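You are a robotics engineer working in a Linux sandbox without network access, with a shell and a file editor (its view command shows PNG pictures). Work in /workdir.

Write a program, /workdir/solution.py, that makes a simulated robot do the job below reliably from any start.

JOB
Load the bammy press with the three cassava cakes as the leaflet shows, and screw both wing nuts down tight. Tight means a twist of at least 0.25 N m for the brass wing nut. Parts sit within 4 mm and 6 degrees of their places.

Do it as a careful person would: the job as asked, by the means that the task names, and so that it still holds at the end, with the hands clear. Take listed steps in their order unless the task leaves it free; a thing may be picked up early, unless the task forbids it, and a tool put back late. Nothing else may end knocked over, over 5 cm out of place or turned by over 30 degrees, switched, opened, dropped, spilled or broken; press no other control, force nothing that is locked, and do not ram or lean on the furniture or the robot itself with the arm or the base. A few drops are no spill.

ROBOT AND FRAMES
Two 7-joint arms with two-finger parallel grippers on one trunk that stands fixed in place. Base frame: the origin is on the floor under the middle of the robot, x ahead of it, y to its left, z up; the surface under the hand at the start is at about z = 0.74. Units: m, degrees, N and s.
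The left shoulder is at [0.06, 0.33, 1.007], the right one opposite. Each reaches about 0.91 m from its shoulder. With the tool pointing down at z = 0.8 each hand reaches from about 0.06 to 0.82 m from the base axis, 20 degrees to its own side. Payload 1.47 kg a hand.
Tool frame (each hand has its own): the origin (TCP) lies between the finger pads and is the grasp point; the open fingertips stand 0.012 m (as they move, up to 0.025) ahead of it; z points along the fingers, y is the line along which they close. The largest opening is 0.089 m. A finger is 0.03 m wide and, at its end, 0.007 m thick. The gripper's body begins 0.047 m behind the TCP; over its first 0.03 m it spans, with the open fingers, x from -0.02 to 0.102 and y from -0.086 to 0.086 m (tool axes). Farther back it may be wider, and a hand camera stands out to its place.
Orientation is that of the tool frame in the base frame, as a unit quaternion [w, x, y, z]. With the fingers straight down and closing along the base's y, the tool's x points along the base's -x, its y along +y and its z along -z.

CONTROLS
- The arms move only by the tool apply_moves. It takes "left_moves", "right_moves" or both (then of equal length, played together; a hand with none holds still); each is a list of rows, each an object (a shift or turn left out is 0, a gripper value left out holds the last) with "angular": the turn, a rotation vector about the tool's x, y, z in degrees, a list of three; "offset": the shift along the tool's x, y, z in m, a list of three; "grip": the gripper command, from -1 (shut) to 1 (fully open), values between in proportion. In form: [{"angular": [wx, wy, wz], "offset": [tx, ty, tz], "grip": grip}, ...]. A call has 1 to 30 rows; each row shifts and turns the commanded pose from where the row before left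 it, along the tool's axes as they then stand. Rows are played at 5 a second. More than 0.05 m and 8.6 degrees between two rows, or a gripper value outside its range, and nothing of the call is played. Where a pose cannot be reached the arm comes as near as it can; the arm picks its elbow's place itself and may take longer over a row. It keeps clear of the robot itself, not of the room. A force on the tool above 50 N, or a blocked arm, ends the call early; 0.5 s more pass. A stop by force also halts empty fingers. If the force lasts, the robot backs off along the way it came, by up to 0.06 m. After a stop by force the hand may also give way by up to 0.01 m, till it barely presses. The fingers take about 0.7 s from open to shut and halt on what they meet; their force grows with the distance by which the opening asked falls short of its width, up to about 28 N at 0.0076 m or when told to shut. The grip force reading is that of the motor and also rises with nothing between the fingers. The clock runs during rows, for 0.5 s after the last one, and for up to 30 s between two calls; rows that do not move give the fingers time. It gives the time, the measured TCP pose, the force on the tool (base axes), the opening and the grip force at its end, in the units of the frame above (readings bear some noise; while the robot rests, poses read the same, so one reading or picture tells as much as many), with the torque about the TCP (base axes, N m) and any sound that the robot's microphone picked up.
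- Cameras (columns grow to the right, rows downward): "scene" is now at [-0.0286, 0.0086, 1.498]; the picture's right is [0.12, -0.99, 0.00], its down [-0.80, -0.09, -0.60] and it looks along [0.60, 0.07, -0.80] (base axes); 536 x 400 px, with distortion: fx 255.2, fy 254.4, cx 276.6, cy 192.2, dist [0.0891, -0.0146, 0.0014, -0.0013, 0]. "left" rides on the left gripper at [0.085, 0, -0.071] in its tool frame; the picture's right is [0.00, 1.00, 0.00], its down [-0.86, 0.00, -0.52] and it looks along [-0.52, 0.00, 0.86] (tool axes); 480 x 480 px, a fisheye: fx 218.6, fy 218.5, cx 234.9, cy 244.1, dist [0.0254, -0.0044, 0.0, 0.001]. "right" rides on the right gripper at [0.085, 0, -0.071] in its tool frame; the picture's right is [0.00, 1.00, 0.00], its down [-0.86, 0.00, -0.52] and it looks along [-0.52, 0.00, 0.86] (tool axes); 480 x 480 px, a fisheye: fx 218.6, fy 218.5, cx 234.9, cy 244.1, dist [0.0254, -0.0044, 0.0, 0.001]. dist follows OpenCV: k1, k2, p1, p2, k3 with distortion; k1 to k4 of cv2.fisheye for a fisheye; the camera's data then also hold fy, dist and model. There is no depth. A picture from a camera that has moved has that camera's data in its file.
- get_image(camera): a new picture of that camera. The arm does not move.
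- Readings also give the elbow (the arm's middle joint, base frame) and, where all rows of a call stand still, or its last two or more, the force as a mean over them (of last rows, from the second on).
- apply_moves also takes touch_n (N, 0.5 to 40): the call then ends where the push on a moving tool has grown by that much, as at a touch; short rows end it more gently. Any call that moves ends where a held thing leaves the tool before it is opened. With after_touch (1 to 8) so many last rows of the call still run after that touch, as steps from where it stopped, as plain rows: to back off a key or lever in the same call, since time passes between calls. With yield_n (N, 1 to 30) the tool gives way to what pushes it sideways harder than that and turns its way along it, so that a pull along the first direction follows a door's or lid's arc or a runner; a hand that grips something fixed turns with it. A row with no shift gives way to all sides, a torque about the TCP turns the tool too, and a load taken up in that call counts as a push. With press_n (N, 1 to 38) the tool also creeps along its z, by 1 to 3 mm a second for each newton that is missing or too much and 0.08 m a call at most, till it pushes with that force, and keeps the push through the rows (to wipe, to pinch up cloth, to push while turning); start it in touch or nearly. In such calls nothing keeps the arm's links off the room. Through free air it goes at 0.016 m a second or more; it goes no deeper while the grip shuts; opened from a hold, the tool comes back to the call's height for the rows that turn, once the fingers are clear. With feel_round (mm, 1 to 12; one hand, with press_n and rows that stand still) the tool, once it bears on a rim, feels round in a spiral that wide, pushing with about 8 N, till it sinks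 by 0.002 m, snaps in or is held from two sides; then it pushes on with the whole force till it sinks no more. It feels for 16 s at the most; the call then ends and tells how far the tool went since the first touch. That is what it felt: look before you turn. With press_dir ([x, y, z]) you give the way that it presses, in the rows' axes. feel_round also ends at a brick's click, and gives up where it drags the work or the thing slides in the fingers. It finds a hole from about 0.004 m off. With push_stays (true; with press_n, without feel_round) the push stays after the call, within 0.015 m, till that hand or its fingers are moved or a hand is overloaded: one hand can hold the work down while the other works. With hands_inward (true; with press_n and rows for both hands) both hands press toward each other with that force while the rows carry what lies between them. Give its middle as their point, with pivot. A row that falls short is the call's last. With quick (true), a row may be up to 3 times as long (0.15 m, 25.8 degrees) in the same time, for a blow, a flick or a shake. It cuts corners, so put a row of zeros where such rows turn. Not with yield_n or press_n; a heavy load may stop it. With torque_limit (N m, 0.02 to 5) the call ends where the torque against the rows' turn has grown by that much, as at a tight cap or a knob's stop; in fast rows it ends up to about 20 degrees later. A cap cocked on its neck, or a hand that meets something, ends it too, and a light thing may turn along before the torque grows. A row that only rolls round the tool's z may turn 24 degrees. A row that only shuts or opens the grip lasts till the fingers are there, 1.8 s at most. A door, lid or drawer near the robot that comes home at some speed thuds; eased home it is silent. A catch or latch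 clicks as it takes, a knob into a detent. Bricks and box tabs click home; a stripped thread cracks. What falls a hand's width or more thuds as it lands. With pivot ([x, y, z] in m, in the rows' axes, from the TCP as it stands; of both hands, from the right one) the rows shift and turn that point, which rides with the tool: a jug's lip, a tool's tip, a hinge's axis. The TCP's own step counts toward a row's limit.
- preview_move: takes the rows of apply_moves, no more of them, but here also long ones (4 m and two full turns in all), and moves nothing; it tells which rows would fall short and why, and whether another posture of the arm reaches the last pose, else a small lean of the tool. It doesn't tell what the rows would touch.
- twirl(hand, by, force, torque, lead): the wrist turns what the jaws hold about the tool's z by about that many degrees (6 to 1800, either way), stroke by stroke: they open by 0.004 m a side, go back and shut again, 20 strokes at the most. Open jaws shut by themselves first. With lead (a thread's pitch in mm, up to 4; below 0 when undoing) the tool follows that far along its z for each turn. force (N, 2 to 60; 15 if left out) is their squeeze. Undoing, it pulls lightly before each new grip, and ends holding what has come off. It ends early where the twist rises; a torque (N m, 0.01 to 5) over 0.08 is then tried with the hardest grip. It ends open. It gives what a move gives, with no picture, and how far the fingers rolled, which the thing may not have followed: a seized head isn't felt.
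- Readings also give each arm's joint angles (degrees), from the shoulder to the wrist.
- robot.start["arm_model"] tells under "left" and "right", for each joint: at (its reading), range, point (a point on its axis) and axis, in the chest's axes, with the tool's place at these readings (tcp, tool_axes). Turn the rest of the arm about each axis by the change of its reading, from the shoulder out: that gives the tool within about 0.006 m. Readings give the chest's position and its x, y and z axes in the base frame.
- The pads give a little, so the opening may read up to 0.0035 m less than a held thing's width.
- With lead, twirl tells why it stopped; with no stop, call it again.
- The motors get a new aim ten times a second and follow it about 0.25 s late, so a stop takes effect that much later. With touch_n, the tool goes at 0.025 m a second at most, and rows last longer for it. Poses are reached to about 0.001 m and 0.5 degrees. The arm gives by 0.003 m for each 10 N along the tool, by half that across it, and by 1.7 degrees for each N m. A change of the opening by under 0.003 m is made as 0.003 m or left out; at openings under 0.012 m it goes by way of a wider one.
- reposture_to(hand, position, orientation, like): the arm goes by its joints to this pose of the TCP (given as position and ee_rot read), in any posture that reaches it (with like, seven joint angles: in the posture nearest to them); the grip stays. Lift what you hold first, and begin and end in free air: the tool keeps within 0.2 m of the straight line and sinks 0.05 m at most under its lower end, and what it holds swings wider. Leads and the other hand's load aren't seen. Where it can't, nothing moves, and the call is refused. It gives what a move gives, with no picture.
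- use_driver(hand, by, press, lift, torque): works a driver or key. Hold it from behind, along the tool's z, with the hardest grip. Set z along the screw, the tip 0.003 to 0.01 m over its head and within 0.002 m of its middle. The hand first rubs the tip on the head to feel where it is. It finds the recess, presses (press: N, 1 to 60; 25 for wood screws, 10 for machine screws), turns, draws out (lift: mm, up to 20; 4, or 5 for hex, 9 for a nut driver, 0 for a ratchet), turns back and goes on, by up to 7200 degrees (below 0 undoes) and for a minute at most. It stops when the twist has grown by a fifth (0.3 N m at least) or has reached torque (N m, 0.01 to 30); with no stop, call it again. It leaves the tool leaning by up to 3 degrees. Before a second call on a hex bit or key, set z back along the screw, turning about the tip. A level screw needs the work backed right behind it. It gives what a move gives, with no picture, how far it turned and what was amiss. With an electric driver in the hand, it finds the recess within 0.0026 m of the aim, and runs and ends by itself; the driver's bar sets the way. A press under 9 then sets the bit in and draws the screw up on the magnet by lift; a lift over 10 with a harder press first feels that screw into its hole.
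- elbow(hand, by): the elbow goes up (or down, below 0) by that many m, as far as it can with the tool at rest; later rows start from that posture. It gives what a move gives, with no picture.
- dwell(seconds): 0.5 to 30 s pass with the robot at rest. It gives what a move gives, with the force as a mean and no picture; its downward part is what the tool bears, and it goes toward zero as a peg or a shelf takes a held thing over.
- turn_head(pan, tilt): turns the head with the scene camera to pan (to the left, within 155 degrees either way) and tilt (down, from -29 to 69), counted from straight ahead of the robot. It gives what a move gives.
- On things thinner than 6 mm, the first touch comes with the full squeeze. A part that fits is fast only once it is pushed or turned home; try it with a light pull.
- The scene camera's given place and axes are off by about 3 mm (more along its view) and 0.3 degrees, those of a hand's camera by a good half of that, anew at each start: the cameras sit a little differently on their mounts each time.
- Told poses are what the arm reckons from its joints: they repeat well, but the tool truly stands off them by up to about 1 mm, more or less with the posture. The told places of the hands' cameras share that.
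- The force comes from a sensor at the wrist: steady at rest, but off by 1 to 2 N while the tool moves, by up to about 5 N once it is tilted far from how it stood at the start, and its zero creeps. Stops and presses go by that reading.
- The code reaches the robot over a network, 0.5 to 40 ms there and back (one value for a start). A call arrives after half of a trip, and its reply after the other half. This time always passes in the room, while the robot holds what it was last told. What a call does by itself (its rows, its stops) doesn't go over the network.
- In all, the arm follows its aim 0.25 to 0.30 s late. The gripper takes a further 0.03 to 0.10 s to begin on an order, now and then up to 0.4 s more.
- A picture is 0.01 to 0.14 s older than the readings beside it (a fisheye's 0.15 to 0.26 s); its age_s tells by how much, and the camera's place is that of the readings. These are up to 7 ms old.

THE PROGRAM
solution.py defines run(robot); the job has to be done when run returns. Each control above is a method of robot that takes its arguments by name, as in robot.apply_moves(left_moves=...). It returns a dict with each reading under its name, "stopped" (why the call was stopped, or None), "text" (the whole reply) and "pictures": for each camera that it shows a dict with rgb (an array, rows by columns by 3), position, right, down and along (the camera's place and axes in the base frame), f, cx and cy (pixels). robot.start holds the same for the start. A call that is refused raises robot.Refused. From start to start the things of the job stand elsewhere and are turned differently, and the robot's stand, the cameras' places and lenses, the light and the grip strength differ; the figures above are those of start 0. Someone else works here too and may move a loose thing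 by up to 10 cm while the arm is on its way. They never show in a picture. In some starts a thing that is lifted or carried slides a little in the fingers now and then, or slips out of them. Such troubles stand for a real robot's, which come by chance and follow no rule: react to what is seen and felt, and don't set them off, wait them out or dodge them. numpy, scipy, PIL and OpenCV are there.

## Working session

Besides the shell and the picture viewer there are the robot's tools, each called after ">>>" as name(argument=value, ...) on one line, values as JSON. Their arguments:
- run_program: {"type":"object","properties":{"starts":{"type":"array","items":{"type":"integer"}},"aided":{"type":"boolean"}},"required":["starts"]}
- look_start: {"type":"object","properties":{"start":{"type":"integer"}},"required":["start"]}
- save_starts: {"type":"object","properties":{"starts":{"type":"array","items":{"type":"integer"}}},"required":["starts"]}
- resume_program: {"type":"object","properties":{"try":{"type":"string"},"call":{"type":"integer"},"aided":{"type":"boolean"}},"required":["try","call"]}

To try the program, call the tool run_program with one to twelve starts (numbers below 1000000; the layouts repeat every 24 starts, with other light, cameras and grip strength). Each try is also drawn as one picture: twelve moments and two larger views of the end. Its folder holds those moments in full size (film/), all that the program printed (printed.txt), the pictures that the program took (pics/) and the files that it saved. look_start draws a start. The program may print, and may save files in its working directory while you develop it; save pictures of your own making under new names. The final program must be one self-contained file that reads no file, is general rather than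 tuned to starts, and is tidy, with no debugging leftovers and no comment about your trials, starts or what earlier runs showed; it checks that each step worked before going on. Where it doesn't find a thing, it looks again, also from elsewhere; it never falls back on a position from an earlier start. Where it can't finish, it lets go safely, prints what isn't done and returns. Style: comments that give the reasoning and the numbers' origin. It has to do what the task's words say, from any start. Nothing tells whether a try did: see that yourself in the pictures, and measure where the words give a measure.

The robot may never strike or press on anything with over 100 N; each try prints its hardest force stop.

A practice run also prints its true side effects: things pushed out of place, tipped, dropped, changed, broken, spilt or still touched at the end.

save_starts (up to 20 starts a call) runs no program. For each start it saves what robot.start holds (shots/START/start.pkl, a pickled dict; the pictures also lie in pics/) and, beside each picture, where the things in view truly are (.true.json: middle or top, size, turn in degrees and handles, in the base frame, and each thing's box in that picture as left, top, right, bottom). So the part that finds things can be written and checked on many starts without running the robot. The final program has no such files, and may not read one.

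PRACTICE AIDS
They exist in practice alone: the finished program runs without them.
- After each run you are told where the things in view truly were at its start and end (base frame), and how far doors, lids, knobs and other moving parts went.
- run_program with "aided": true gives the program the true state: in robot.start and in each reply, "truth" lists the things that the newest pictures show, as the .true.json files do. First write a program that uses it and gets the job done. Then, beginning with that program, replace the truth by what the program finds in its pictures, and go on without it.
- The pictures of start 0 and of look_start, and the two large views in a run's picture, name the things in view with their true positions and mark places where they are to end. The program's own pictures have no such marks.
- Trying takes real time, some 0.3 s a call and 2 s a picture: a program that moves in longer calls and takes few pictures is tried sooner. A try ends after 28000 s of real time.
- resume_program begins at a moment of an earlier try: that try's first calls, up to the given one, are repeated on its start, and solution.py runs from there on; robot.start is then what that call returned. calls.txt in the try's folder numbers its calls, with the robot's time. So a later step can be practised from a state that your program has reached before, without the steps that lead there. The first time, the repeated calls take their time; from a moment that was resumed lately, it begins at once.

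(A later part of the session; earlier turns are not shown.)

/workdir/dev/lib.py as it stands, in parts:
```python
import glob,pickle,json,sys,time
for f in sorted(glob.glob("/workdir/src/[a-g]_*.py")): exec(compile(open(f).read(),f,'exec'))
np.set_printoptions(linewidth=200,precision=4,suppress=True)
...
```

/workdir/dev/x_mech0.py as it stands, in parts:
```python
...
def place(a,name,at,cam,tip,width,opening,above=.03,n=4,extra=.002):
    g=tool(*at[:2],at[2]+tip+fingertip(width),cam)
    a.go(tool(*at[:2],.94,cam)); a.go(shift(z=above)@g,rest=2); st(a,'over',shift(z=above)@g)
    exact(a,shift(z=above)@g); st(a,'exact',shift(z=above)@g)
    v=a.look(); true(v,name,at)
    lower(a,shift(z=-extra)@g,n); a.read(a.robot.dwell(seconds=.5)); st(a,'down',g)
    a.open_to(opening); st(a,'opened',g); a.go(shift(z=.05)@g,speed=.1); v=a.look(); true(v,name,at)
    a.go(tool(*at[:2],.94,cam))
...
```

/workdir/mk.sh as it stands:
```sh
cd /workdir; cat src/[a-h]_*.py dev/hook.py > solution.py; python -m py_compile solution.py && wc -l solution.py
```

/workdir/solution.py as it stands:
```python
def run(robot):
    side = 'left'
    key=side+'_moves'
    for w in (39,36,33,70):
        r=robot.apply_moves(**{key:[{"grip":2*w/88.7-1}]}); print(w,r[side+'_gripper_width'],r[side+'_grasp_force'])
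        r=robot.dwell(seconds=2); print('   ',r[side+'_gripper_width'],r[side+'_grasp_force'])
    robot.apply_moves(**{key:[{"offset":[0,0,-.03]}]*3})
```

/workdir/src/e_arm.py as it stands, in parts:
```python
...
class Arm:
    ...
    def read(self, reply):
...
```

```bash
cd /workdir && sed -n 1,270p src/g_job.py
```

```text
# ---------------------------------------------------------------- the job

# The leaflet's order. For each kind: the height of its places over the table, and where they lie along the press (mm).
SEATS, STUDS = (76, 0, -76), (148, -148)
STACK = {PAN: (30, [0]), RING: (34, SEATS), CAKE: (34, SEATS), PLUNGER: (56, SEATS), BAR: (102, [0]), NUT: (132, STUDS)}
CLEAR = 0.97    # a height of the TCP well above the studs
# How a part can shift in the hand: along the pads, across them and down, then turns about these.
SAGGING, SWINGING = (0.1 * MM, 1 * MM, 4 * MM, 1e-4, 1e-4, 1e-4), (2 * MM, 1 * MM, 4 * MM, 1, 8, 1)
# Where to try a part that is stopped on its way in: steps of the play that the parts have, so that no gap is missed.
ROUND_ABOUT = [0 * UP] + [spot for radius, count in ((1.6, 6), (3.2, 10)) for spot, _ in circles([0 * UP], radius * MM, count)]
LEAD, TRAVEL = 1.25 * MM, 8 * MM                 # the thread's pitch, and a nut's way from its start to the bar
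TIGHT = 0.42                                     # N m: the 0.25 asked for, the thread's drag and a margin


class Job:
    def __init__(self, robot):
        self.arms = [Arm(robot, "right"), Arm(robot, "left")]
        self.world = self.press = None
        self.vacant = []                       # the places still to be filled, in order, each as the part that belongs there
        self.turned = collections.Counter()    # degrees that the nut of each place has been run down
        self.arm = None                        # the one that is not parked
        self.part = None                       # the thing being dealt with
        self.load = None                       # and how it sits in the hand, once it is taken

    # ---- getting about

    def rise(self):
        """Draw the hand in and up to where it can swing freely. Near a straight wrist it is best not turned meanwhile."""
        arm = self.arm
        if arm.pose[2, 3] < CLEAR - 15 * MM or arm.pose[0, 3] > 0.68:
            goal = frame(arm.within(arm.pose, 0.6, CLEAR)[:3, 3], arm.pose[:3, :3])
            try:
                arm.go(*(Planner(self.world, None).route(arm, arm.drawn_in(goal)) if self.world else [goal]))
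            except Trouble:
                if arm.pose[2, 3] < CLEAR - 40 * MM:
                    raise

    def park(self):
        if self.arm:
            self.rise()
            self.arm.repose(self.arm.stance(0.36, 0.5 * self.arm.sign, 1.0))
            self.arm = None

    def visit(self, arm, goal):
        """Bring the empty hand to a pose from above, with the other arm out of the way."""
        if self.arm is not arm:
            self.park()
        self.arm = arm
        self.rise()
        arm.repose(arm.within(goal, 0.6, CLEAR))
        arm.go(*Planner(self.world, None).route(arm, goal), goal)

    def carry_to(self, planner, tool):
        self.arm.go(*planner.route(self.arm, tool, self.load.held), speed=0.15)

    # ---- looking

    def survey(self):
        """Find everything on the table, and each camera's true place on its hand."""
        # Each hand's camera sees its half of the table from four stations; for the far side the hand leans out.
        tour = (0.36, 0.5, 1.0, 0), (0.72, 0.53, 0.96, 25), (0.72, 0.18, 0.96, 25), (0.42, 0.17, 1.0, 0)
        stations = {arm: [arm.stance(x, y * arm.sign, z, 0, tilt) for x, y, z, tilt in tour] for arm in self.arms}
        for arm in self.arms:
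            arm.repose(stations[arm][0])
        views = {}
        for arm in self.arms:
            self.park()
            self.arm, views[arm] = arm, []
            for station in stations[arm]:
                arm.go(station)
                views[arm].append(arm.look())
        everything = [view for arm in self.arms for view in views[arm]]
        self.world = World(everything)
        self.world.discover(everything, PRESS, 0.25)    # the cameras do not agree well as yet
        self.search(PRESS)
        if not self.world.of(PRESS):
            raise Trouble("the press is nowhere to be seen")
        self.press = self.world.of(PRESS)[0]
        for arm in reversed(self.arms):
            everything += self.calibrate(arm, views[arm])
        for shape in COUNT:
            self.world.discover(everything, shape)
        dbg_world(self.world)  # dev
        for shape in COUNT:
            self.search(shape)
        self.vacant = [Thing(shape, self.press.pose @ shift(x * MM, 0, height * MM))
                       for shape, (height, spots) in STACK.items() for x in spots]

    def calibrate(self, arm, earlier):
        """Look at the press with the hand turned four ways: the mount's error turns with it and so stands out."""
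        centre = arm.within(self.press.pose, 0.62, 0.93)[:3, 3]
        aside = np.cross(UP, unit((centre - arm.shoulder) * (1, 1, 0)))
        views = []
        for k, roll in enumerate((-135, -45, 45, 135)):
            station = arm.stance(*(centre + aside * 0.07 * (-1) ** k), roll)
            if k:
                arm.go(station)
            else:
                self.visit(arm, station)
            views.append(arm.look())
        near = [view for view in earlier if apart(view.pose, self.press.pose) < 0.33]
        fit = Fit(views + near, PRESS, self.press.pose, SLIDING, WIDE_SEARCH + (2,), mount=np.zeros(6))
        dbg('calibrated', arm.side, '%.2f' % fit.score, fit.pose[:2, 3] * 1e3, '%.2f' % heading(fit.pose), fit.mount[:3] * 1e3, fit.mount[3:])  # dev
        if fit.score < 0.4:
            raise Trouble("the press is not seen well enough")
        arm.mount = fit.mount
        for view in earlier:
            view.remount(arm.mount)
        if arm.side == "left":
            # The left arm says where the press is; its x is to point to the robot's left.
            self.press.pose = fit.pose @ turn(z=180 * (fit.pose[1, 0] < 0))
        else:
            arm.correct(self.press.pose @ inverse(fit.pose), earlier + views)
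        return views

    def align(self, view):
        """The arm's reckoning is off by a millimetre or two that change with its posture: put it right by the press."""
        others = self.world.bodies(self.press, self.press.pose)
        fit = Fit([view], PRESS, self.press.pose, (2 * MM, 2 * MM, 1e-6, 1e-4, 1e-4, 0.3), others=others)
        spot = carry(inverse(self.press.pose), self.arm.pose[:3, 3])
        dbg('   align %.2f %d' % (fit.score, fit.count), (carry(self.press.pose, spot) - carry(fit.pose, spot))[:2] * 1e3)  # dev
        if fit.count > 50 and fit.score > 0.7:
            self.arm.correct(shift(*(carry(self.press.pose, spot) - carry(fit.pose, spot))), [view])

    def look_round(self, arm, pose):
        """Two pictures of a spot from opposite sides."""
        views = []
        for roll in (-70, 70):
            self.visit(arm, arm.stance(*arm.within(pose, 0.66, 0.93)[:3, 3], roll))
            views.append(arm.look())
        return views

    def search(self, shape, near=None):
        """Look about, nearest to a pose first, till all things of a kind are known."""
        spots = [(arm, arm.stance(x, y * arm.sign, 0.94, 0, 25 * (x > 0.6))) for arm in self.arms
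                 for x in (0.33, 0.52, 0.72) for y in (0.08, 0.3, 0.52)]
        if near is not None:
            spots.sort(key=lambda spot: apart(spot[1], near))
        for arm, station in spots:
            if len(self.world.of(shape)) >= COUNT[shape]:
                return
            dbg('searching', shape.name, station[:3, 3])  # dev
            self.visit(arm, station)
            self.world.review(arm.look())

    # ---- taking and setting down

    def examine(self, views):
        """Measure the part with one more picture, which also shows whether anything has been moved."""
        views.append(self.arm.look())
        self.world.review(views[-1], self.part)
        if self.part not in self.world.things:
            raise Trouble(f"the {self.part.shape.name} is not where it was")
        score = self.world.measure(self.part, views)  # dev
        dbg_thing('measured %.2f' % score, self.part, views[-1])  # dev
        #+self.world.measure(self.part, views)

    def approach(self, hold):
        """Come close over the part, looking from afar and from near. Returns the grasp as it is then."""
        arm, part = hold.arm, self.part
        # Seen face on, a tilt hardly shows.
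        views = self.look_round(arm, part.pose) if lean(part.pose) > 1 else []
        self.visit(arm, hold.tool @ shift(z=-HIGH))
        self.examine(views)
        planner, planned = Planner(self.world, part), copy.copy(part)
        hold = planner.hold(arm, part.pose, True) or planner.hold(arm, part.pose, False)
        if hold:
            high = hold.tool @ shift(z=-HIGH)
            arm.open_to(hold.opening)
            arm.go(*planner.route(arm, high), high, hold.tool @ shift(z=-HOVER), speed=0.15)
            self.examine(views)
        if not hold or np.linalg.norm(part.middle - planned.middle) > 6 * MM or abs(lean(part.pose) - lean(planned.pose)) > 10:
            self.part = None    # it is untouched, and now better known
            raise Trouble(f"the {part.shape.name} lies otherwise than was thought")
        spin = 0 if part.shape.round or lean(part.pose) > 1 else wrap(heading(part.pose) - heading(planned.pose), 180)
        change = shift(*part.middle) @ turn(z=spin) @ shift(*-planned.middle)
        hold.tool, part.pose = change @ hold.tool, change @ planned.pose
        arm.go(hold.tool @ shift(z=-HOVER), speed=0.05)
        return hold

    def take(self, hold):
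        """Grasp the part, lift it a little and see how it sits in the hand."""
        hold = self.approach(hold)
        arm, shape = hold.arm, self.part.shape
        short = arm.feel(hold.tool, 5, 4 * MM)
        dbg_arm('down', arm, hold.tool)  # dev
        if short > 2.5 * MM or not self.shut(hold.grip):
            self.world.failed.append(hold.tool)
            arm.open_to(hold.opening)
            raise Trouble(f"the fingers did not get round the {shape.name}")
        dbg_arm('shut', arm, hold.tool)  # dev
        # The pads centre the part and turn it their way; along them it stays where it stood.
        x, _, z = (inverse(arm.pose) @ hold.tool)[:3, 3]
        held = shift(x, 0, z) @ inverse(hold.tool) @ self.part.pose
        held = held @ turn(z=shape.round * (bearing(held[1, :2]) - 90))
        self.load = Load(hold, held, held)
        arm.go(arm.drawn_in(shift(z=25 * MM) @ arm.pose), speed=0.06)
        if not self.gauge(arm.look()):
            raise Trouble(f"the {shape.name} did not come up with the hand")

    def shut(self, grip):
        """Shut the fingers on the part. Returns whether they hold it."""
        if not grip.asked:
            self.arm.open_to(0)
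            return grip.holds(self.arm)
        # A soft part that is met fast bounces between the pads: close in by short steps and let it settle.
        for opening in np.linspace(grip.width + 2, grip.asked, 4):
            self.arm.open_to(opening * MM)
            dbg_arm('closing', self.arm)  # dev
        for _ in range(4):
            self.arm.rest(1)
            if grip.holds(self.arm) and abs(self.arm.opening / MM - grip.asked) < 1.5:
                break
        return grip.holds(self.arm)

    def gauge(self, view):
        """Measure how the load sits between the pads. Returns whether it is there at all."""
        arm, load = self.arm, self.load
        believed = arm.pose @ load.held
        # One picture cannot tell how far off the part is, but it only slides straight down, or swings between the pads.
        axes = np.array([np.cross(arm.pose[:3, 1], UP), arm.pose[:3, 1], UP]).T
        ways = [(0, 0, SAGGING), (0.15, 0, SWINGING)] + [(0.15, sag * MM, SAGGING) for sag in (7, 14, 21)]
        fits = [(Fit([view], self.part.shape.held, shift(z=-sag) @ believed, spread, WIDE_SEARCH, axes=axes, slop=2), doubt)
                for doubt, sag, spread in ways]
        fit = max(fits, key=lambda entry: entry[0].score - entry[1])[0]
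        dbg_held(self.part, load, inverse(arm.pose) @ fit.pose, fit, view, arm)  # dev
        there = load.hold.grip.holds(arm)
        risen = (fit.pose - arm.pose @ load.taken)[2, 3]    # if so, the fit has caught lines of something behind it
        if there and fit.score > 0.6 and risen < 2.5 * MM:
            load.held = inverse(arm.pose) @ fit.pose
        self.part.pose = arm.pose @ load.held
        return there

    def let_go(self):
        """Open the fingers just clear of the load and draw back."""
        arm, load, self.load = self.arm, self.load, None
        self.part.pose = arm.pose @ load.held
        arm.open_to((load.hold.grip.width + 10) * MM)
        arm.go(arm.drawn_in(shift(z=HOVER) @ arm.pose), speed=0.1)

    def set_down(self):
        """Put the load on a free spot of the table from which it can be taken squarely when its turn comes."""
        arm, part, load = self.arm, self.part, self.load
        place = next(place.pose for place in self.vacant if place.shape is part.shape)
        planner = Planner(self.world_for(part.shape), part)
        takers = [taker for taker in self.arms if planner.seating(taker, place) is not None] or self.arms
        tool = planner.staging(arm, load.hold.grip, load.held, takers, place)
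        if tool is None:
            raise Trouble(f"there is no free spot for the {part.shape.name}")
        self.carry_to(Planner(self.world, part), tool)
        arm.feel(shift(z=-3 * MM) @ tool, 2.5, 2 * MM)
        dbg_arm('set down', arm, tool)  # dev
        self.let_go()
        part.pose = standing(*part.middle[:2], TABLE, heading(part.pose))

    # ---- fitting parts to the press

    def insert(self, place):
        """Put the load into its place, trying round about if it is stopped. Returns whether it went in."""
        arm, part, load = self.arm, self.part, self.load
        planner = Planner(self.world, part)
        # Right over the press, the bar's edges cannot be told from the plank's; so they are looked at from beside it.
        lookout = shift(-0.12, 0, 0.025) if part.shape is BAR else np.eye(4)
        for offset in ROUND_ABOUT:
            tool = planner.seating(arm, place.pose, load.held)
            if tool is None:
                return False
            self.carry_to(planner, lookout @ tool)
```

```bash
cd /workdir && sed -n 271,520p src/g_job.py
```

```text
            view = arm.look()
            if not self.gauge(view):
                raise Trouble(f"the {part.shape.name} has slipped out")
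            self.align(view)
            tool = planner.seating(arm, place.pose, load.held)
            if tool is None:
                return False
            aim = shift(*offset) @ tool
            over = shift(z=planner.relief(12).lift(carry(aim @ load.held, part.shape.skin)) + 5 * MM) @ aim
            arm.go(*planner.route(arm, aim, load.held), over, speed=0.1, rest=2)
            dbg_arm('over', arm, over)  # dev
            if self.lower(aim):
                return True
            arm.go(shift(z=over[2, 3] - arm.pose[2, 3] + 15 * MM) @ arm.pose, speed=0.05)
        return False

    def lower(self, aim):
        """Feel the load down to the aim. Returns whether it got there."""
        arm, shape, grip = self.arm, self.part.shape, self.load.hold.grip
        arm.feel(shift(z=-grip.beyond * MM) @ aim, 3, 2 * MM)
        dbg_arm('lowered', arm, aim)  # dev
        if shape is NUT:
            # A light push and a short turn start the thread; only a nut that has caught it stands a pull.
            arm.play([{}] * 3 + [{"angular": [0, 0, 20]}] * 3, press_n=3)
            dbg_arm('pressed', arm, aim)  # dev
            low = arm.pose
            arm.feel(shift(z=10 * MM) @ low, 4, 1 * MM)
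            dbg_arm('pulled', arm, aim)  # dev
            return arm.pose[2, 3] - low[2, 3] < 5 * MM
        if shape in (PAN, RING) and grip.shy * MM < arm.pose[2, 3] - aim[2, 3] < 8 * MM:
            arm.play([{}] * 4, press_n=5)    # one that only rubs on an edge slides in under a light push
            dbg_arm('pressed', arm, aim)  # dev
        return arm.pose[2, 3] - aim[2, 3] < grip.shy * MM

    def sits(self, place, views):
        """Whether the pictures show the part level in that place; if so, it is noted as done."""
        part = self.part
        others = self.world.bodies(part, place.pose)
        fit = Fit(views, part.shape.seated, place.pose, SLIDING, others=others)
        free = Fit(views, part.shape.seated, fit.pose, FREE, others=others)
        dbg('   seated? %.2f off' % fit.score, (inverse(place.pose) @ fit.pose)[:3, 3] * 1e3, '%.1f' % wrap(heading(fit.pose) - heading(place.pose), 180), 'free %.2f' % free.score, (inverse(place.pose) @ free.pose)[:3, 3] * 1e3, 'lean %.1f' % lean(free.pose))  # dev
        # The task allows 4 mm and 6 degrees; a ring caught on its collar stands 3 mm high and leans by just that.
        propped = free.score > fit.score + 0.15 and (lean(free.pose) > 4.5 or free.pose[2, 3] > place.pose[2, 3] + 2 * MM)
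        if fit.score < 0.45 or apart(fit.pose, place.pose) > 4 * MM or propped:
            return False
        self.settle(place, fit.pose)
        dbg_thing('seated', part, views[-1])  # dev
        return True

    def settle(self, place, pose):
        """Note the part as done. What goes into a pan or a ring has to go by where that really lies."""
        self.part.pose, self.part.fixed = pose, True
        if self.part not in self.world.things:
            self.world.things.append(self.part)
        self.vacant.remove(place)
        for later in self.vacant:
            if place.shape in (PAN, RING) and later.shape in (RING, CAKE, PLUNGER) and place.covers(later.pose):
                later.pose = pose @ inverse(place.pose) @ later.pose

    def screw(self, place):
        """Run the nut between the fingers down its stud in half turns, and tighten it."""
        arm, grip, self.load = self.arm, GRIPS[NUT][0], None
        x, y, top = place.pose[:3, 3] + UP * (grip.tips[0] * MM + fingertip(grip.width * MM))
        for _ in range(24):
            roll = arm.roll(arm.pose)
            rows = [{"angular": [0, 0, 20], "offset": [0, 0, LEAD * 20 / 360]}] * max(1, round((roll + 90) / 20))
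            push = {} if self.turned[place] else {"press_n": 4}    # it starts the thread
            stopped = arm.play(rows, torque_limit=0.14, **push)
            dbg_arm('stroke %d' % _, arm, arm.stance(x, y, top, arm.roll(arm.pose)))  # dev
            tight = stopped and self.tighten()
            self.turned[place] += roll - arm.roll(arm.pose)
            down = min(LEAD * self.turned[place] / 360, TRAVEL)
            arm.open_to(56 * MM)    # clear of the wings
            if tight:
                arm.go(arm.drawn_in(shift(z=HOVER) @ arm.pose), speed=0.1)
                if down < 0.7 * TRAVEL:
                    raise Trouble("the nut binds before it is down on the bar")
                self.settle(place, standing(x, y, place.pose[2, 3] - TRAVEL, heading(arm.pose)))
                return
            # Half a turn back, the pads stand to the wings as they did; it is more if they have slipped up against them.
            roll, back = arm.roll(arm.pose), 200 if stopped else 180
            arm.play([{"angular": [0, 0, -back / 9]}] * 9)
            arm.go(arm.stance(x, y, top - down, roll + back))
            arm.open_to(0)
            if arm.opening < 12 * MM:    # only the stud
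                arm.open_to(56 * MM)
                break
        raise Trouble("the nut does not run down its stud")

    def tighten(self):
        """Turn on by small steps as far as the wrist goes. Returns whether the nut stood against the twist wanted.

        The pads first slip round the hub, for up to 55 degrees, till they bear on the wings.
        """
        for _ in range(int(self.arm.roll(self.arm.pose) + Arm.ROLL_LIMIT) // 2):
            self.arm.play([{"angular": [0, 0, 2]}, {}, {}])
            dbg_arm('tighten', self.arm)  # dev
            if self.arm.torque[2] > TIGHT:
                return True
        return False

    def resume_screwing(self, place):
        """Take hold of a nut that already sits on its stud, and screw it down."""
        planner = Planner(self.world, self.part)
        for arm in self.arms:
            tool = planner.seating(arm, place.pose)
            if tool is not None:
                self.visit(arm, shift(z=HOVER) @ tool)
                self.align(arm.look())
                arm.open_to(56 * MM)
                arm.feel(shift(z=-min(LEAD * self.turned[place] / 360, TRAVEL)) @ tool, 5, 4 * MM)
                arm.open_to(0)
                self.screw(place)
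                return

    # ---- going on after trouble

    def recover(self):
        """Keep the load if it is still in the hand; else free the hand and find the part again."""
        arm, part = self.arm, self.part
        if self.load:
            if self.gauge(arm.look()):
                return
            width, self.load = self.load.hold.grip.width, None
            arm.open_to((width + 10) * MM)
        if arm and arm.pose[2, 3] < CLEAR - HOVER:
            arm.go(arm.drawn_in(arm.pose @ shift(z=-HOVER)), speed=0.1)
        if not part.fixed:
            if part in self.world.things:
                self.world.things.remove(part)
            if len(self.world.of(part.shape)) < COUNT[part.shape]:
                self.find(part)
        self.part = None

    def find(self, part):
        """Look for a part from two sides where it was last: on the table, in the press, then in any attitude; then all over."""
        shape, near = part.shape, part.pose
        arm = min(self.arms, key=lambda arm: np.linalg.norm(arm.shoulder - near[:3, 3]) - 0.1 * (arm is self.arm))
        views = self.look_round(arm, near)
        self.world.discover(views, shape)
        if len(self.world.of(shape)) >= COUNT[shape]:
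            return
        places = [place for place in self.vacant if place.shape is shape is self.vacant[0].shape]
        if shape is not NUT and any(self.sits(place, views) for place in places):
            return
        fit = hunt(views, shape, near, 60 * MM, self.world.bodies(near=near))
        dbg('   hunted', fit and ('%.2f' % fit.score, fit.pose[:3, 3] * 1e3, 'lean %.0f' % lean(fit.pose)))  # dev
        if fit and fit.score > 0.5:
            part.pose = fit.pose
            self.world.things.append(part)
            dbg_thing('hunted', part, views[-1])  # dev
            for place in places:
                if shape is NUT and apart(part.pose, place.pose) < 4 * MM and part.middle[2] > place.pose[2, 3] - TRAVEL:
                    self.resume_screwing(place)
        self.search(shape, near)

    # ---- the order of things

    def world_for(self, shape):
        """The world as it will be when a kind's turn comes."""
        return self.world.supposing(itertools.takewhile(lambda place: place.shape is not shape, self.vacant))

    def next_part(self, place):
        """The part to take next for a place, and how. That may be one that first has to be moved aside."""
        world, wanted = self.world, self.world.loose(place.shape)
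        parts = [thing for thing in world.things if thing.shape in STACK and not thing.fixed]
        # A part that lies close to the press is moved before the growing stack walls it in.
        walled_in = [thing for thing in parts if thing not in wanted and apart(thing.pose, self.press.pose) < 0.25
                     and not choose(self.world_for(thing.shape), self.arms, [thing])]
        choice = choose(world, self.arms, walled_in) or choose(world, self.arms, wanted, place.pose)
        if not choice:
            in_the_way = [thing for thing in parts if thing not in wanted and choose(world.supposing(without=thing), self.arms, wanted)]
            choice = choose(world, self.arms, in_the_way)
        if choice:
            return choice
        if wanted:
            self.part = wanted[0]    # it may have been seen wrongly, so it is looked for again
        else:
            self.search(place.shape)
        raise Trouble(f"no {place.shape.name} can be taken")

    def advance(self, place):
        """Take a part, and put it either into the place or down where it is easier to take."""
        if not self.load:
            self.part, hold = self.next_part(place)
            dbg('==', self.part.shape.name, self.part.pose[:3, 3], hold.arm.side, 'square' * hold.square, 'lean %.0f cost %.1f' % (lean(hold.tool), hold.cost), hold.arm.reply['t'])  # dev
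            self.take(hold)
        if not (self.part.shape is place.shape and self.load.hold.square and self.insert(place)):
            self.set_down()
        elif place.shape is NUT:
            self.screw(place)
        else:
            self.let_go()
            view = self.arm.look()
            self.align(view)
            if not self.sits(place, [view]):
                raise Trouble(f"the {place.shape.name} is not seen to sit in its place")
        self.part = None

    def fill(self, place):
        """Get a part into a place, however often it is moved or lost on the way."""
        for _ in range(12):
            try:
                if self.part:
                    self.recover()
                if place not in self.vacant:
                    return
                self.advance(place)
            except Trouble as trouble:
                dbg('!! TROUBLE', trouble)  # dev
                print(f"Trying again: {trouble}.")
        if place in self.vacant:
            raise Trouble(f"no {place.shape.name} could be put in its place")

    def stand_down(self):
        """Put down what is still in the hand, and take the arm out of the way."""
        if self.load:
            try:
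                self.set_down()
            except Trouble:
                self.arm.feel(shift(z=TABLE - self.arm.pose[2, 3]) @ self.arm.pose, 2.5, 4 * MM)
                if self.load:
                    self.let_go()
        self.park()


def run(robot):
    job = Job(robot)
    try:
        job.survey()
        for place in list(job.vacant):
            job.fill(place)
        print("The press is loaded and both wing nuts are tight.")
    except (Trouble, robot.Refused) as trouble:
        left = ", ".join(place.shape.name for place in job.vacant) or "everything"
        print(f"Not finished, as {trouble}. Still to be put in: {left}.")
    try:
        job.stand_down()
    except (Trouble, robot.Refused) as trouble:
        print(f"The arm could not be parked: {trouble}.")
```

```bash
cd /workdir && cat > dev/header.txt <<'EOF'
"""Load the bammy press as its leaflet shows, and screw both wing nuts down tight.

The leaflet's order is: drip pan, three rings, a cake into each ring, a plunger on each cake,
the bar over both studs, and a wing nut on each stud.

The hand cameras do all the seeing. Each thing is found by its colour and then measured by laying
the edges of a small solid model on the pictures. One arm works at a time: it looks at a part again
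just before it takes it, sees how the part sits in the fingers, lowers it by feel and looks whether
it is in its place. A part that one arm cannot take straight to its place is first set down where
either arm can. Whenever a check fails, the part is looked for afresh and the step is done again.
"""
EOF
cat > dev/final.py <<'EOF'
"""Build the clean solution.py from src/."""
import glob, re, subprocess, sys
parts = []
for name in sorted(glob.glob('/workdir/src/[a-g]_*.py')):
    lines = []
    for line in open(name).read().split('\n'):
        if line.rstrip().endswith('# dev'):
            continue
        line = re.sub(r'^(\s*)#\+', r'\1', line)
        lines.append(line.rstrip())
    parts.append('\n'.join(lines).strip('\n'))
text = open('/workdir/dev/header.txt').read() + '\n' + '\n\n\n'.join(parts) + '\n'
open('/workdir/solution.py', 'w').write(text)
compile(text, 'solution.py', 'exec')
assert 'dbg' not in text and '# dev' not in text and 'truth' not in text and 'open(' not in text
print(len(text.split('\n')), 'lines')
EOF
python dev/final.py; python -m pyflakes solution.py 2>&1 | head; awk 'length>130' solution.py | wc -l; awk '{ if (length>m) m=length } END {print m}' solution.py; cp solution.py dev/clean_v1.py
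```

```text
1590 lines
python3.13: No module named pyflakes
2
136
```

>>> run_program(starts=[100,101,102,103,104,105,106,107,108,109,110,111], aided=false)

```text
start 100: the program ran to its end; ended at 1006 s after 692 calls; force stops 0; side effects: none; picture: runs/024_start100/film.png
truly, at the start (base frame, m): drip pan middle [0.539, 0.564, 0.749], turned -88.0 degrees; pierced ring middle [0.641, 0.674, 0.759], turned 144.0 degrees; cassava cake middle [0.496, 0.249, 0.751], turned 28.0 degrees; wooden plunger middle [0.413, 0.189, 0.763], turned 96.0 degrees; pierced ring middle [0.64, 0.522, 0.759], turned -5.0 degrees; cassava cake middle [0.45, -0.246, 0.751], turned -79.0 degrees; wooden plunger middle [0.651, -0.271, 0.763], turned 100.0 degrees; pierced ring middle [0.739, 0.408, 0.759], turned -150.0 degrees; cassava cake middle [0.667, -0.073, 0.751], turned 134.0 degrees; wooden plunger middle [0.802, 0.006, 0.763], turned -40.0 degrees; press bar middle [0.822, 0.527, 0.751], turned -90.0 degrees; brass wing nut middle [0.341, 0.332, 0.752], turned 170.0 degrees; brass wing nut middle [0.697, 0.165, 0.752], turned -101.0 degrees; cassava board middle [0.538, -0.115, 0.746], turned -90.0 degrees
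truly, at the end (base frame, m): drip pan middle [0.588, 0.219, 0.779], turned -90.0 degrees; pierced ring middle [0.589, 0.296, 0.793], turned -37.0 degrees; wooden plunger middle [0.589, 0.297, 0.819], turned 155.0 degrees; pierced ring middle [0.588, 0.22, 0.793], turned -35.0 degrees; wooden plunger middle [0.588, 0.142, 0.819], turned -19.0 degrees; pierced ring middle [0.588, 0.142, 0.793], turned 15.0 degrees; wooden plunger middle [0.589, 0.22, 0.819], turned 20.0 degrees; press bar middle [0.587, 0.22, 0.853], turned -90.0 degrees; brass wing nut middle [0.588, 0.368, 0.876], turned -133.0 degrees; brass wing nut middle [0.588, 0.072, 0.876], turned -117.0 degrees
Trying again: the cake is not where it was.
Trying again: the fingers did not get round the bar.
The press is loaded and both wing nuts are tight.

start 101: the program ran to its end; ended at 708 s after 494 calls; force stops 0; side effects: none; picture: runs/024_start101/film.png
truly, at the start (base frame, m): drip pan middle [0.352, 0.256, 0.749], turned 70.0 degrees; pierced ring middle [0.565, 0.582, 0.759], turned 15.0 degrees; cassava cake middle [0.398, -0.232, 0.751], turned 64.0 degrees; wooden plunger middle [0.479, 0.228, 0.763], turned -79.0 degrees; pierced ring middle [0.56, 0.449, 0.759], turned 84.0 degrees; cassava cake middle [0.543, -0.287, 0.751], turned 24.0 degrees; wooden plunger middle [0.838, -0.128, 0.763], turned 26.0 degrees; pierced ring middle [0.679, 0.492, 0.759], turned 64.0 degrees; cassava cake middle [0.638, 0.005, 0.751], turned -144.0 degrees; wooden plunger middle [0.728, -0.151, 0.763], turned 67.0 degrees; press bar middle [0.757, 0.271, 0.751], turned -90.0 degrees; brass wing nut middle [0.469, 0.605, 0.752], turned -123.0 degrees; brass wing nut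 middle [0.729, 0.043, 0.752], turned 55.0 degrees; cassava board middle [0.46, -0.132, 0.746], turned -85.0 degrees
truly, at the end (base frame, m): drip pan middle [0.588, 0.22, 0.779], turned 89.0 degrees; pierced ring middle [0.588, 0.296, 0.793], turned -168.0 degrees; wooden plunger middle [0.588, 0.297, 0.819], turned -18.0 degrees; pierced ring middle [0.588, 0.143, 0.793], turned -143.0 degrees; wooden plunger middle [0.589, 0.221, 0.819], turned 83.0 degrees; pierced ring middle [0.588, 0.22, 0.793], turned 33.0 degrees; wooden plunger middle [0.589, 0.143, 0.819], turned -53.0 degrees; press bar middle [0.675, 0.318, 0.751], turned -95.0 degrees; brass wing nut middle [0.469, 0.605, 0.752], turned -123.0 degrees; brass wing nut middle [0.729, 0.043, 0.752], turned 55.0 degrees
Trying again: the bar is not where it was.
Trying again: no bar can be taken.
Trying again: no bar can be taken.
Trying again: no bar can be taken.
Trying again: no bar can be taken.
Trying again: no bar can be taken.
Trying again: no bar can be taken.
Trying again: no bar can be taken.
Trying again: no bar can be taken.
Trying again: no bar can be taken.
Trying again: no bar can be taken.
Trying again: no bar can be taken.
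Not finished, as no bar could be put in its place. Still to be put in: bar, nut, nut.

start 102: the program ran to its end; ended at 1037 s after 722 calls; force stops 0; side effects: none; picture: runs/024_start102/film.png
truly, at the start (base frame, m): drip pan middle [0.377, 0.502, 0.749], turned 160.0 degrees; pierced ring middle [0.714, 0.693, 0.759], turned 168.0 degrees; cassava cake middle [0.59, -0.23, 0.763], turned -101.0 degrees; wooden plunger middle [0.705, 0.067, 0.763], turned -113.0 degrees; pierced ring middle [0.756, 0.554, 0.759], turned 37.0 degrees; cassava cake middle [0.805, -0.072, 0.751], turned 30.0 degrees; wooden plunger middle [0.361, -0.012, 0.763], turned 46.0 degrees; pierced ring middle [0.796, 0.385, 0.759], turned 92.0 degrees; cassava cake middle [0.489, -0.287, 0.757], turned 165.0 degrees; wooden plunger middle [0.685, -0.286, 0.763], turned -140.0 degrees; press bar middle [0.71, 0.287, 0.751], turned -88.0 degrees; brass wing nut middle [0.372, 0.27, 0.752], turned -146.0 degrees; brass wing nut middle [0.428, 0.123, 0.752], turned 91.0 degrees
truly, at the end (base frame, m): drip pan middle [0.589, 0.221, 0.779], turned 90.0 degrees; pierced ring middle [0.59, 0.297, 0.793], turned 48.0 degrees; wooden plunger middle [0.589, 0.221, 0.819], turned -127.0 degrees; pierced ring middle [0.589, 0.221, 0.793], turned -54.0 degrees; wooden plunger middle [0.59, 0.296, 0.819], turned 44.0 degrees; pierced ring middle [0.588, 0.145, 0.793], turned -177.0 degrees; wooden plunger middle [0.589, 0.145, 0.819], turned 100.0 degrees; press bar middle [0.587, 0.219, 0.853], turned -90.0 degrees; brass wing nut middle [0.588, 0.368, 0.876], turned -88.0 degrees; brass wing nut middle [0.588, 0.072, 0.876], turned 63.0 degrees
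The press is loaded and both wing nuts are tight.

start 103: the program ran to its end; ended at 879 s after 613 calls; force stops 0; side effects: none; picture: runs/024_start103/film.png
truly, at the start (base frame, m): drip pan middle [0.378, 0.271, 0.749], turned -92.0 degrees; pierced ring middle [0.81, 0.589, 0.759], turned -153.0 degrees; cassava cake middle [0.487, -0.004, 0.751], turned -42.0 degrees; wooden plunger middle [0.811, -0.083, 0.763], turned 95.0 degrees; pierced ring middle [0.559, 0.369, 0.759], turned 58.0 degrees; cassava cake middle [0.755, -0.322, 0.751], turned 23.0 degrees; wooden plunger middle [0.659, -0.327, 0.763], turned -66.0 degrees; pierced ring middle [0.723, 0.308, 0.759], turned -141.0 degrees; cassava cake middle [0.591, -0.233, 0.759], turned -5.0 degrees; wooden plunger middle [0.337, -0.14, 0.763], turned -61.0 degrees; press bar middle [0.71, 0.078, 0.751], turned -81.0 degrees; brass wing nut middle [0.701, 0.393, 0.752], turned -134.0 degrees; brass wing nut middle [0.66, -0.145, 0.752], turned 18.0 degrees; cassava board middle [0.537, -0.218, 0.746], turned -90.0 degrees
truly, at the end (base frame, m): drip pan middle [0.587, 0.12, 0.779], turned -90.0 degrees; pierced ring middle [0.587, 0.044, 0.793], turned -79.0 degrees; wooden plunger middle [0.587, 0.043, 0.819], turned -26.0 degrees; pierced ring middle [0.588, 0.196, 0.793], turned -61.0 degrees; wooden plunger middle [0.589, 0.121, 0.819], turned 55.0 degrees; pierced ring middle [0.588, 0.121, 0.793], turned -157.0 degrees; wooden plunger middle [0.588, 0.194, 0.819], turned -61.0 degrees; press bar middle [0.588, 0.12, 0.853], turned -90.0 degrees; brass wing nut middle [0.588, 0.268, 0.876], turned -104.0 degrees; brass wing nut middle [0.588, -0.028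, 0.876], turned 111.0 degrees; cassava board middle [0.537, -0.218, 0.746], turned -91.0 degrees
Trying again: the nut is not where it was.
The press is loaded and both wing nuts are tight.

start 104: the program ran to its end; ended at 1123 s after 801 calls; force stops 0; side effects: none; picture: runs/024_start104/film.png
truly, at the start (base frame, m): drip pan middle [0.38, 0.365, 0.749], turned -81.0 degrees; pierced ring middle [0.742, 0.257, 0.759], turned 178.0 degrees; cassava cake middle [0.403, -0.192, 0.763], turned -71.0 degrees; wooden plunger middle [0.837, -0.271, 0.763], turned -173.0 degrees; pierced ring middle [0.53, 0.393, 0.759], turned -75.0 degrees; cassava cake middle [0.502, 0.013, 0.751], turned -61.0 degrees; wooden plunger middle [0.378, 0.063, 0.763], turned -178.0 degrees; pierced ring middle [0.646, 0.317, 0.759], turned -158.0 degrees; cassava cake middle [0.653, -0.426, 0.751], turned 145.0 degrees; wooden plunger middle [0.751, -0.358, 0.763], turned 145.0 degrees; press bar middle [0.799, -0.029, 0.751], turned 87.0 degrees; brass wing nut middle [0.702, 0.459, 0.752], turned -46.0 degrees; brass wing nut middle [0.701, -0.144, 0.752], turned 153.0 degrees; cassava board middle [0.468, -0.256, 0.746], turned -67.0 degrees
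truly, at the end (base frame, m): drip pan middle [0.588, 0.071, 0.779], turned -91.0 degrees; pierced ring middle [0.587, -0.005, 0.793], turned -14.0 degrees; wooden plunger middle [0.586, -0.004, 0.819], turned -104.0 degrees; pierced ring middle [0.589, 0.147, 0.793], turned 121.0 degrees; wooden plunger middle [0.589, 0.146, 0.819], turned 61.0 degrees; pierced ring middle [0.588, 0.072, 0.793], turned -173.0 degrees; wooden plunger middle [0.588, 0.073, 0.819], turned -100.0 degrees; press bar middle [0.589, 0.07, 0.853], turned 90.0 degrees; brass wing nut middle [0.588, 0.218, 0.876], turned 33.0 degrees; brass wing nut middle [0.588, -0.078, 0.876], turned -96.0 degrees; cassava board middle [0.468, -0.256, 0.746], turned -67.0 degrees
Trying again: the left arm did not get where it was sent (stopped in row 21 (left hand): the held thing left the tool; the commanded pose is now the measured one).
Trying again: the ring is not where it was.
Trying again: the plunger did not come up with the hand.
Trying again: the left arm did not get where it was sent (stopped in row 5 (left hand): the held thing left the tool; the commanded pose is now the measured one).
The press is loaded and both wing nuts are tight.

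start 105: the program ran to its end; ended at 1087 s after 774 calls; force stops 0; side effects: none; picture: runs/024_start105/film.png
truly, at the start (base frame, m): drip pan middle [0.54, 0.501, 0.749], turned 59.0 degrees; pierced ring middle [0.79, 0.545, 0.759], turned 58.0 degrees; cassava cake middle [0.499, -0.12, 0.758], turned 32.0 degrees; wooden plunger middle [0.705, -0.305, 0.763], turned 100.0 degrees; pierced ring middle [0.724, 0.361, 0.759], turned -41.0 degrees; cassava cake middle [0.594, -0.163, 0.758], turned 33.0 degrees; wooden plunger middle [0.317, -0.145, 0.763], turned -51.0 degrees; pierced ring middle [0.412, 0.046, 0.759], turned -86.0 degrees; cassava cake middle [0.568, -0.392, 0.763], turned -170.0 degrees; wooden plunger middle [0.766, -0.108, 0.763], turned -73.0 degrees; press bar middle [0.738, 0.115, 0.751], turned -83.0 degrees; brass wing nut middle [0.585, 0.303, 0.752], turned 11.0 degrees; brass wing nut middle [0.74, -0.228, 0.752], turned 2.0 degrees; cassava board middle [0.538, -0.265, 0.746], turned -90.0 degrees
truly, at the end (base frame, m): drip pan middle [0.588, 0.07, 0.779], turned 90.0 degrees; pierced ring middle [0.588, -0.005, 0.793], turned 164.0 degrees; wooden plunger middle [0.588, 0.07, 0.819], turned -139.0 degrees; pierced ring middle [0.588, 0.146, 0.793], turned 154.0 degrees; wooden plunger middle [0.588, 0.145, 0.819], turned -155.0 degrees; pierced ring middle [0.588, 0.07, 0.793], turned -86.0 degrees; wooden plunger middle [0.588, -0.005, 0.819], turned -13.0 degrees; press bar middle [0.588, 0.069, 0.853], turned -90.0 degrees; brass wing nut middle [0.588, 0.218, 0.876], turned -165.0 degrees; brass wing nut middle [0.588, -0.078, 0.876], turned 96.0 degrees; cassava board middle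 [0.538, -0.265, 0.746], turned -90.0 degrees
Trying again: the pan is not where it was.
Trying again: the pan is not where it was.
The press is loaded and both wing nuts are tight.

start 106: the program ran to its end; ended at 1037 s after 714 calls; force stops 0; side effects: none; picture: runs/024_start106/film.png
truly, at the start (base frame, m): drip pan middle [0.461, 0.3, 0.749], turned 78.0 degrees; pierced ring middle [0.872, 0.451, 0.759], turned 62.0 degrees; cassava cake middle [0.64, -0.045, 0.76], turned -153.0 degrees; wooden plunger middle [0.747, -0.177, 0.763], turned 105.0 degrees; pierced ring middle [0.708, 0.521, 0.759], turned 63.0 degrees; cassava cake middle [0.774, -0.091, 0.751], turned 91.0 degrees; wooden plunger middle [0.514, 0.101, 0.763], turned 12.0 degrees; pierced ring middle [0.53, 0.513, 0.759], turned -173.0 degrees; cassava cake middle [0.538, 0.012, 0.751], turned -125.0 degrees; wooden plunger middle [0.669, -0.371, 0.763], turned 66.0 degrees; press bar middle [0.769, 0.194, 0.751], turned 87.0 degrees; brass wing nut middle [0.682, 0.411, 0.752], turned -138.0 degrees; brass wing nut middle [0.865, -0.148, 0.752], turned -158.0 degrees; cassava board middle [0.591, -0.178, 0.746], turned -97.0 degrees
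truly, at the end (base frame, m): drip pan middle [0.638, 0.17, 0.779], turned 89.0 degrees; pierced ring middle [0.638, 0.094, 0.793], turned 158.0 degrees; wooden plunger middle [0.638, 0.171, 0.819], turned 165.0 degrees; pierced ring middle [0.639, 0.246, 0.793], turned -117.0 degrees; wooden plunger middle [0.64, 0.245, 0.819], turned 12.0 degrees; pierced ring middle [0.638, 0.171, 0.793], turned 157.0 degrees; wooden plunger middle [0.639, 0.093, 0.819], turned -56.0 degrees; press bar middle [0.638, 0.17, 0.853], turned 90.0 degrees; brass wing nut middle [0.638, 0.318, 0.876], turned -118.0 degrees; brass wing nut middle [0.638, 0.022, 0.876], turned -114.0 degrees
Trying again: the left arm did not get where it was sent (stopped in row 18 (left hand): the held thing left the tool; the commanded pose is now the measured one).
The press is loaded and both wing nuts are tight.

start 107: the program ran to its end; ended at 1018 s after 714 calls; force stops 0; side effects: none; picture: runs/024_start107/film.png
truly, at the start (base frame, m): drip pan middle [0.525, 0.368, 0.749], turned -4.0 degrees; pierced ring middle [0.8, 0.446, 0.759], turned 108.0 degrees; cassava cake middle [0.501, -0.325, 0.763], turned -12.0 degrees; wooden plunger middle [0.595, -0.179, 0.763], turned 153.0 degrees; pierced ring middle [0.54, 0.514, 0.759], turned -134.0 degrees; cassava cake middle [0.411, -0.282, 0.757], turned -25.0 degrees; wooden plunger middle [0.682, -0.234, 0.763], turned 163.0 degrees; pierced ring middle [0.456, 0.152, 0.759], turned -113.0 degrees; cassava cake middle [0.755, -0.302, 0.751], turned 94.0 degrees; wooden plunger middle [0.382, 0.051, 0.763], turned -32.0 degrees; press bar middle [0.746, 0.008, 0.751], turned 83.0 degrees; brass wing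 nut middle [0.744, 0.533, 0.752], turned 36.0 degrees; brass wing nut middle [0.702, -0.375, 0.752], turned 68.0 degrees; cassava board middle [0.475, -0.209, 0.746], turned -92.0 degrees
truly, at the end (base frame, m): drip pan middle [0.588, 0.119, 0.779], turned -90.0 degrees; pierced ring middle [0.588, 0.044, 0.793], turned -164.0 degrees; wooden plunger middle [0.589, 0.121, 0.819], turned -87.0 degrees; pierced ring middle [0.589, 0.195, 0.793], turned -165.0 degrees; wooden plunger middle [0.587, 0.045, 0.819], turned -168.0 degrees; pierced ring middle [0.589, 0.12, 0.793], turned -113.0 degrees; wooden plunger middle [0.589, 0.196, 0.819], turned 29.0 degrees; press bar middle [0.587, 0.121, 0.853], turned 90.0 degrees; brass wing nut middle [0.588, 0.268, 0.876], turned -141.0 degrees; brass wing nut middle [0.588, -0.028, 0.876], turned -114.0 degrees; cassava board middle [0.476, -0.209, 0.746], turned -92.0 degrees
Trying again: the plunger is not where it was.
Trying again: the fingers did not get round the nut.
The press is loaded and both wing nuts are tight.

start 108: the program ran to its end; ended at 930 s after 652 calls; force stops 0; side effects: none; picture: runs/024_start108/film.png
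truly, at the start (base frame, m): drip pan middle [0.373, 0.432, 0.749], turned -70.0 degrees; pierced ring middle [0.689, 0.318, 0.759], turned 160.0 degrees; cassava cake middle [0.593, -0.177, 0.759], turned -48.0 degrees; wooden plunger middle [0.748, -0.241, 0.763], turned 47.0 degrees; pierced ring middle [0.382, 0.149, 0.759], turned 28.0 degrees; cassava cake middle [0.448, -0.398, 0.751], turned -101.0 degrees; wooden plunger middle [0.639, -0.391, 0.763], turned -80.0 degrees; pierced ring middle [0.694, 0.427, 0.759], turned -35.0 degrees; cassava cake middle [0.637, -0.481, 0.751], turned 102.0 degrees; wooden plunger middle [0.337, -0.296, 0.763], turned 2.0 degrees; press bar middle [0.746, 0.0, 0.751], turned -110.0 degrees; brass wing nut middle [0.543, 0.442, 0.752], turned -34.0 degrees; brass wing nut middle [0.825, -0.377, 0.752], turned -45.0 degrees
truly, at the end (base frame, m): drip pan middle [0.589, 0.021, 0.779], turned -90.0 degrees; pierced ring middle [0.589, 0.021, 0.793], turned 146.0 degrees; wooden plunger middle [0.588, 0.097, 0.819], turned 61.0 degrees; pierced ring middle [0.588, -0.054, 0.793], turned -152.0 degrees; wooden plunger middle [0.588, -0.054, 0.819], turned -33.0 degrees; pierced ring middle [0.589, 0.097, 0.793], turned 145.0 degrees; wooden plunger middle [0.588, 0.021, 0.819], turned 16.0 degrees; press bar middle [0.587, 0.02, 0.853], turned -90.0 degrees; brass wing nut middle [0.588, 0.168, 0.876], turned 28.0 degrees; brass wing nut middle [0.588, -0.128, 0.876], turned 65.0 degrees; cassava board middle [0.54, -0.303, 0.746], turned -89.0 degrees
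The press is loaded and both wing nuts are tight.

start 109: the program ran to its end; ended at 883 s after 617 calls; force stops 0; side effects: none; picture: runs/024_start109/film.png
truly, at the start (base frame, m): drip pan middle [0.366, 0.389, 0.749], turned -45.0 degrees; pierced ring middle [0.594, 0.399, 0.759], turned 50.0 degrees; cassava cake middle [0.48, 0.046, 0.751], turned 153.0 degrees; wooden plunger middle [0.655, -0.152, 0.763], turned 98.0 degrees; pierced ring middle [0.571, 0.513, 0.759], turned -163.0 degrees; cassava cake middle [0.745, -0.212, 0.751], turned -44.0 degrees; wooden plunger middle [0.635, -0.344, 0.763], turned -65.0 degrees; pierced ring middle [0.803, 0.396, 0.759], turned -68.0 degrees; cassava cake middle [0.452, -0.284, 0.751], turned -44.0 degrees; wooden plunger middle [0.806, -0.037, 0.763], turned -117.0 degrees; press bar middle [0.698, 0.074, 0.751], turned -83.0 degrees; brass wing nut middle [0.827, 0.181, 0.752], turned -87.0 degrees; brass wing nut middle [0.631, -0.268, 0.752], turned 127.0 degrees; cassava board middle [0.538, -0.215, 0.746], turned -90.0 degrees
truly, at the end (base frame, m): drip pan middle [0.589, 0.12, 0.779], turned -90.0 degrees; pierced ring middle [0.589, 0.119, 0.793], turned 21.0 degrees; wooden plunger middle [0.59, 0.119, 0.819], turned -141.0 degrees; pierced ring middle [0.589, 0.197, 0.793], turned 167.0 degrees; wooden plunger middle [0.588, 0.046, 0.819], turned -51.0 degrees; pierced ring middle [0.589, 0.045, 0.793], turned 22.0 degrees; wooden plunger middle [0.59, 0.198, 0.819], turned -56.0 degrees; press bar middle [0.587, 0.12, 0.853], turned -90.0 degrees; brass wing nut middle [0.588, 0.268, 0.876], turned -103.0 degrees; brass wing nut middle [0.588, -0.028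, 0.876], turned -121.0 degrees; cassava board middle [0.538, -0.215, 0.746], turned -90.0 degrees
Trying again: the plunger is not where it was.
The press is loaded and both wing nuts are tight.

start 110: the program ran to its end; ended at 950 s after 652 calls; force stops 0; side effects: none; picture: runs/024_start110/film.png
truly, at the start (base frame, m): drip pan middle [0.473, 0.503, 0.749], turned -116.0 degrees; pierced ring middle [0.821, 0.434, 0.759], turned 157.0 degrees; cassava cake middle [0.485, 0.091, 0.751], turned -88.0 degrees; wooden plunger middle [0.72, -0.198, 0.763], turned 146.0 degrees; pierced ring middle [0.474, 0.232, 0.759], turned 39.0 degrees; cassava cake middle [0.566, -0.34, 0.763], turned -116.0 degrees; wooden plunger middle [0.717, -0.38, 0.763], turned 63.0 degrees; pierced ring middle [0.666, 0.529, 0.759], turned -34.0 degrees; cassava cake middle [0.723, -0.277, 0.751], turned 100.0 degrees; wooden plunger middle [0.324, -0.277, 0.763], turned -22.0 degrees; press bar middle [0.684, 0.103, 0.751], turned -88.0 degrees; brass wing nut middle [0.719, 0.306, 0.752], turned 156.0 degrees; brass wing nut middle [0.771, 0.07, 0.752], turned 113.0 degrees; cassava board middle [0.557, -0.234, 0.746], turned -84.0 degrees
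truly, at the end (base frame, m): drip pan middle [0.588, 0.12, 0.779], turned -90.0 degrees; pierced ring middle [0.588, 0.044, 0.793], turned -163.0 degrees; wooden plunger middle [0.586, 0.12, 0.819], turned -95.0 degrees; pierced ring middle [0.588, 0.12, 0.793], turned 39.0 degrees; wooden plunger middle [0.589, 0.045, 0.819], turned 78.0 degrees; pierced ring middle [0.589, 0.196, 0.793], turned 145.0 degrees; wooden plunger middle [0.59, 0.196, 0.819], turned -127.0 degrees; press bar middle [0.587, 0.12, 0.853], turned -90.0 degrees; brass wing nut middle [0.588, 0.268, 0.876], turned -103.0 degrees; brass wing nut middle [0.588, -0.028, 0.876], turned -174.0 degrees; cassava board middle [0.557, -0.234, 0.746], turned -84.0 degrees
Trying again: the left arm did not get where it was sent (stopped in row 7 (left hand): the held thing left the tool; the commanded pose is now the measured one).
The press is loaded and both wing nuts are tight.

start 111: the program ran to its end; ended at 928 s after 645 calls; force stops 0; side effects: none; picture: runs/024_start111/film.png
truly, at the start (base frame, m): drip pan middle [0.397, 0.214, 0.749], turned 13.0 degrees; pierced ring middle [0.673, 0.413, 0.759], turned -92.0 degrees; cassava cake middle [0.483, -0.064, 0.751], turned -19.0 degrees; wooden plunger middle [0.65, -0.206, 0.763], turned 107.0 degrees; pierced ring middle [0.574, 0.431, 0.759], turned -82.0 degrees; cassava cake middle [0.646, -0.387, 0.751], turned -99.0 degrees; wooden plunger middle [0.426, -0.377, 0.763], turned 117.0 degrees; pierced ring middle [0.633, 0.317, 0.759], turned 80.0 degrees; cassava cake middle [0.766, -0.412, 0.751], turned 115.0 degrees; wooden plunger middle [0.799, -0.078, 0.763], turned 178.0 degrees; press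 bar middle [0.711, 0.016, 0.751], turned -88.0 degrees; brass wing nut middle [0.674, 0.23, 0.752], turned 145.0 degrees; brass wing nut middle [0.875, -0.207, 0.752], turned 90.0 degrees
truly, at the end (base frame, m): drip pan middle [0.589, 0.019, 0.779], turned -90.0 degrees; pierced ring middle [0.589, 0.019, 0.793], turned -123.0 degrees; wooden plunger middle [0.588, 0.097, 0.819], turned 108.0 degrees; pierced ring middle [0.589, 0.096, 0.793], turned -113.0 degrees; wooden plunger middle [0.589, 0.021, 0.819], turned 147.0 degrees; pierced ring middle [0.59, -0.056, 0.793], turned -115.0 degrees; wooden plunger middle [0.59, -0.055, 0.819], turned -123.0 degrees; press bar middle [0.588, 0.019, 0.853], turned -90.0 degrees; brass wing nut middle [0.588, 0.168, 0.876], turned -112.0 degrees; brass wing nut middle [0.588, -0.128, 0.876], turned -135.0 degrees; cassava board middle [0.538, -0.315, 0.746], turned -90.0 degrees
The press is loaded and both wing nuts are tight.
```

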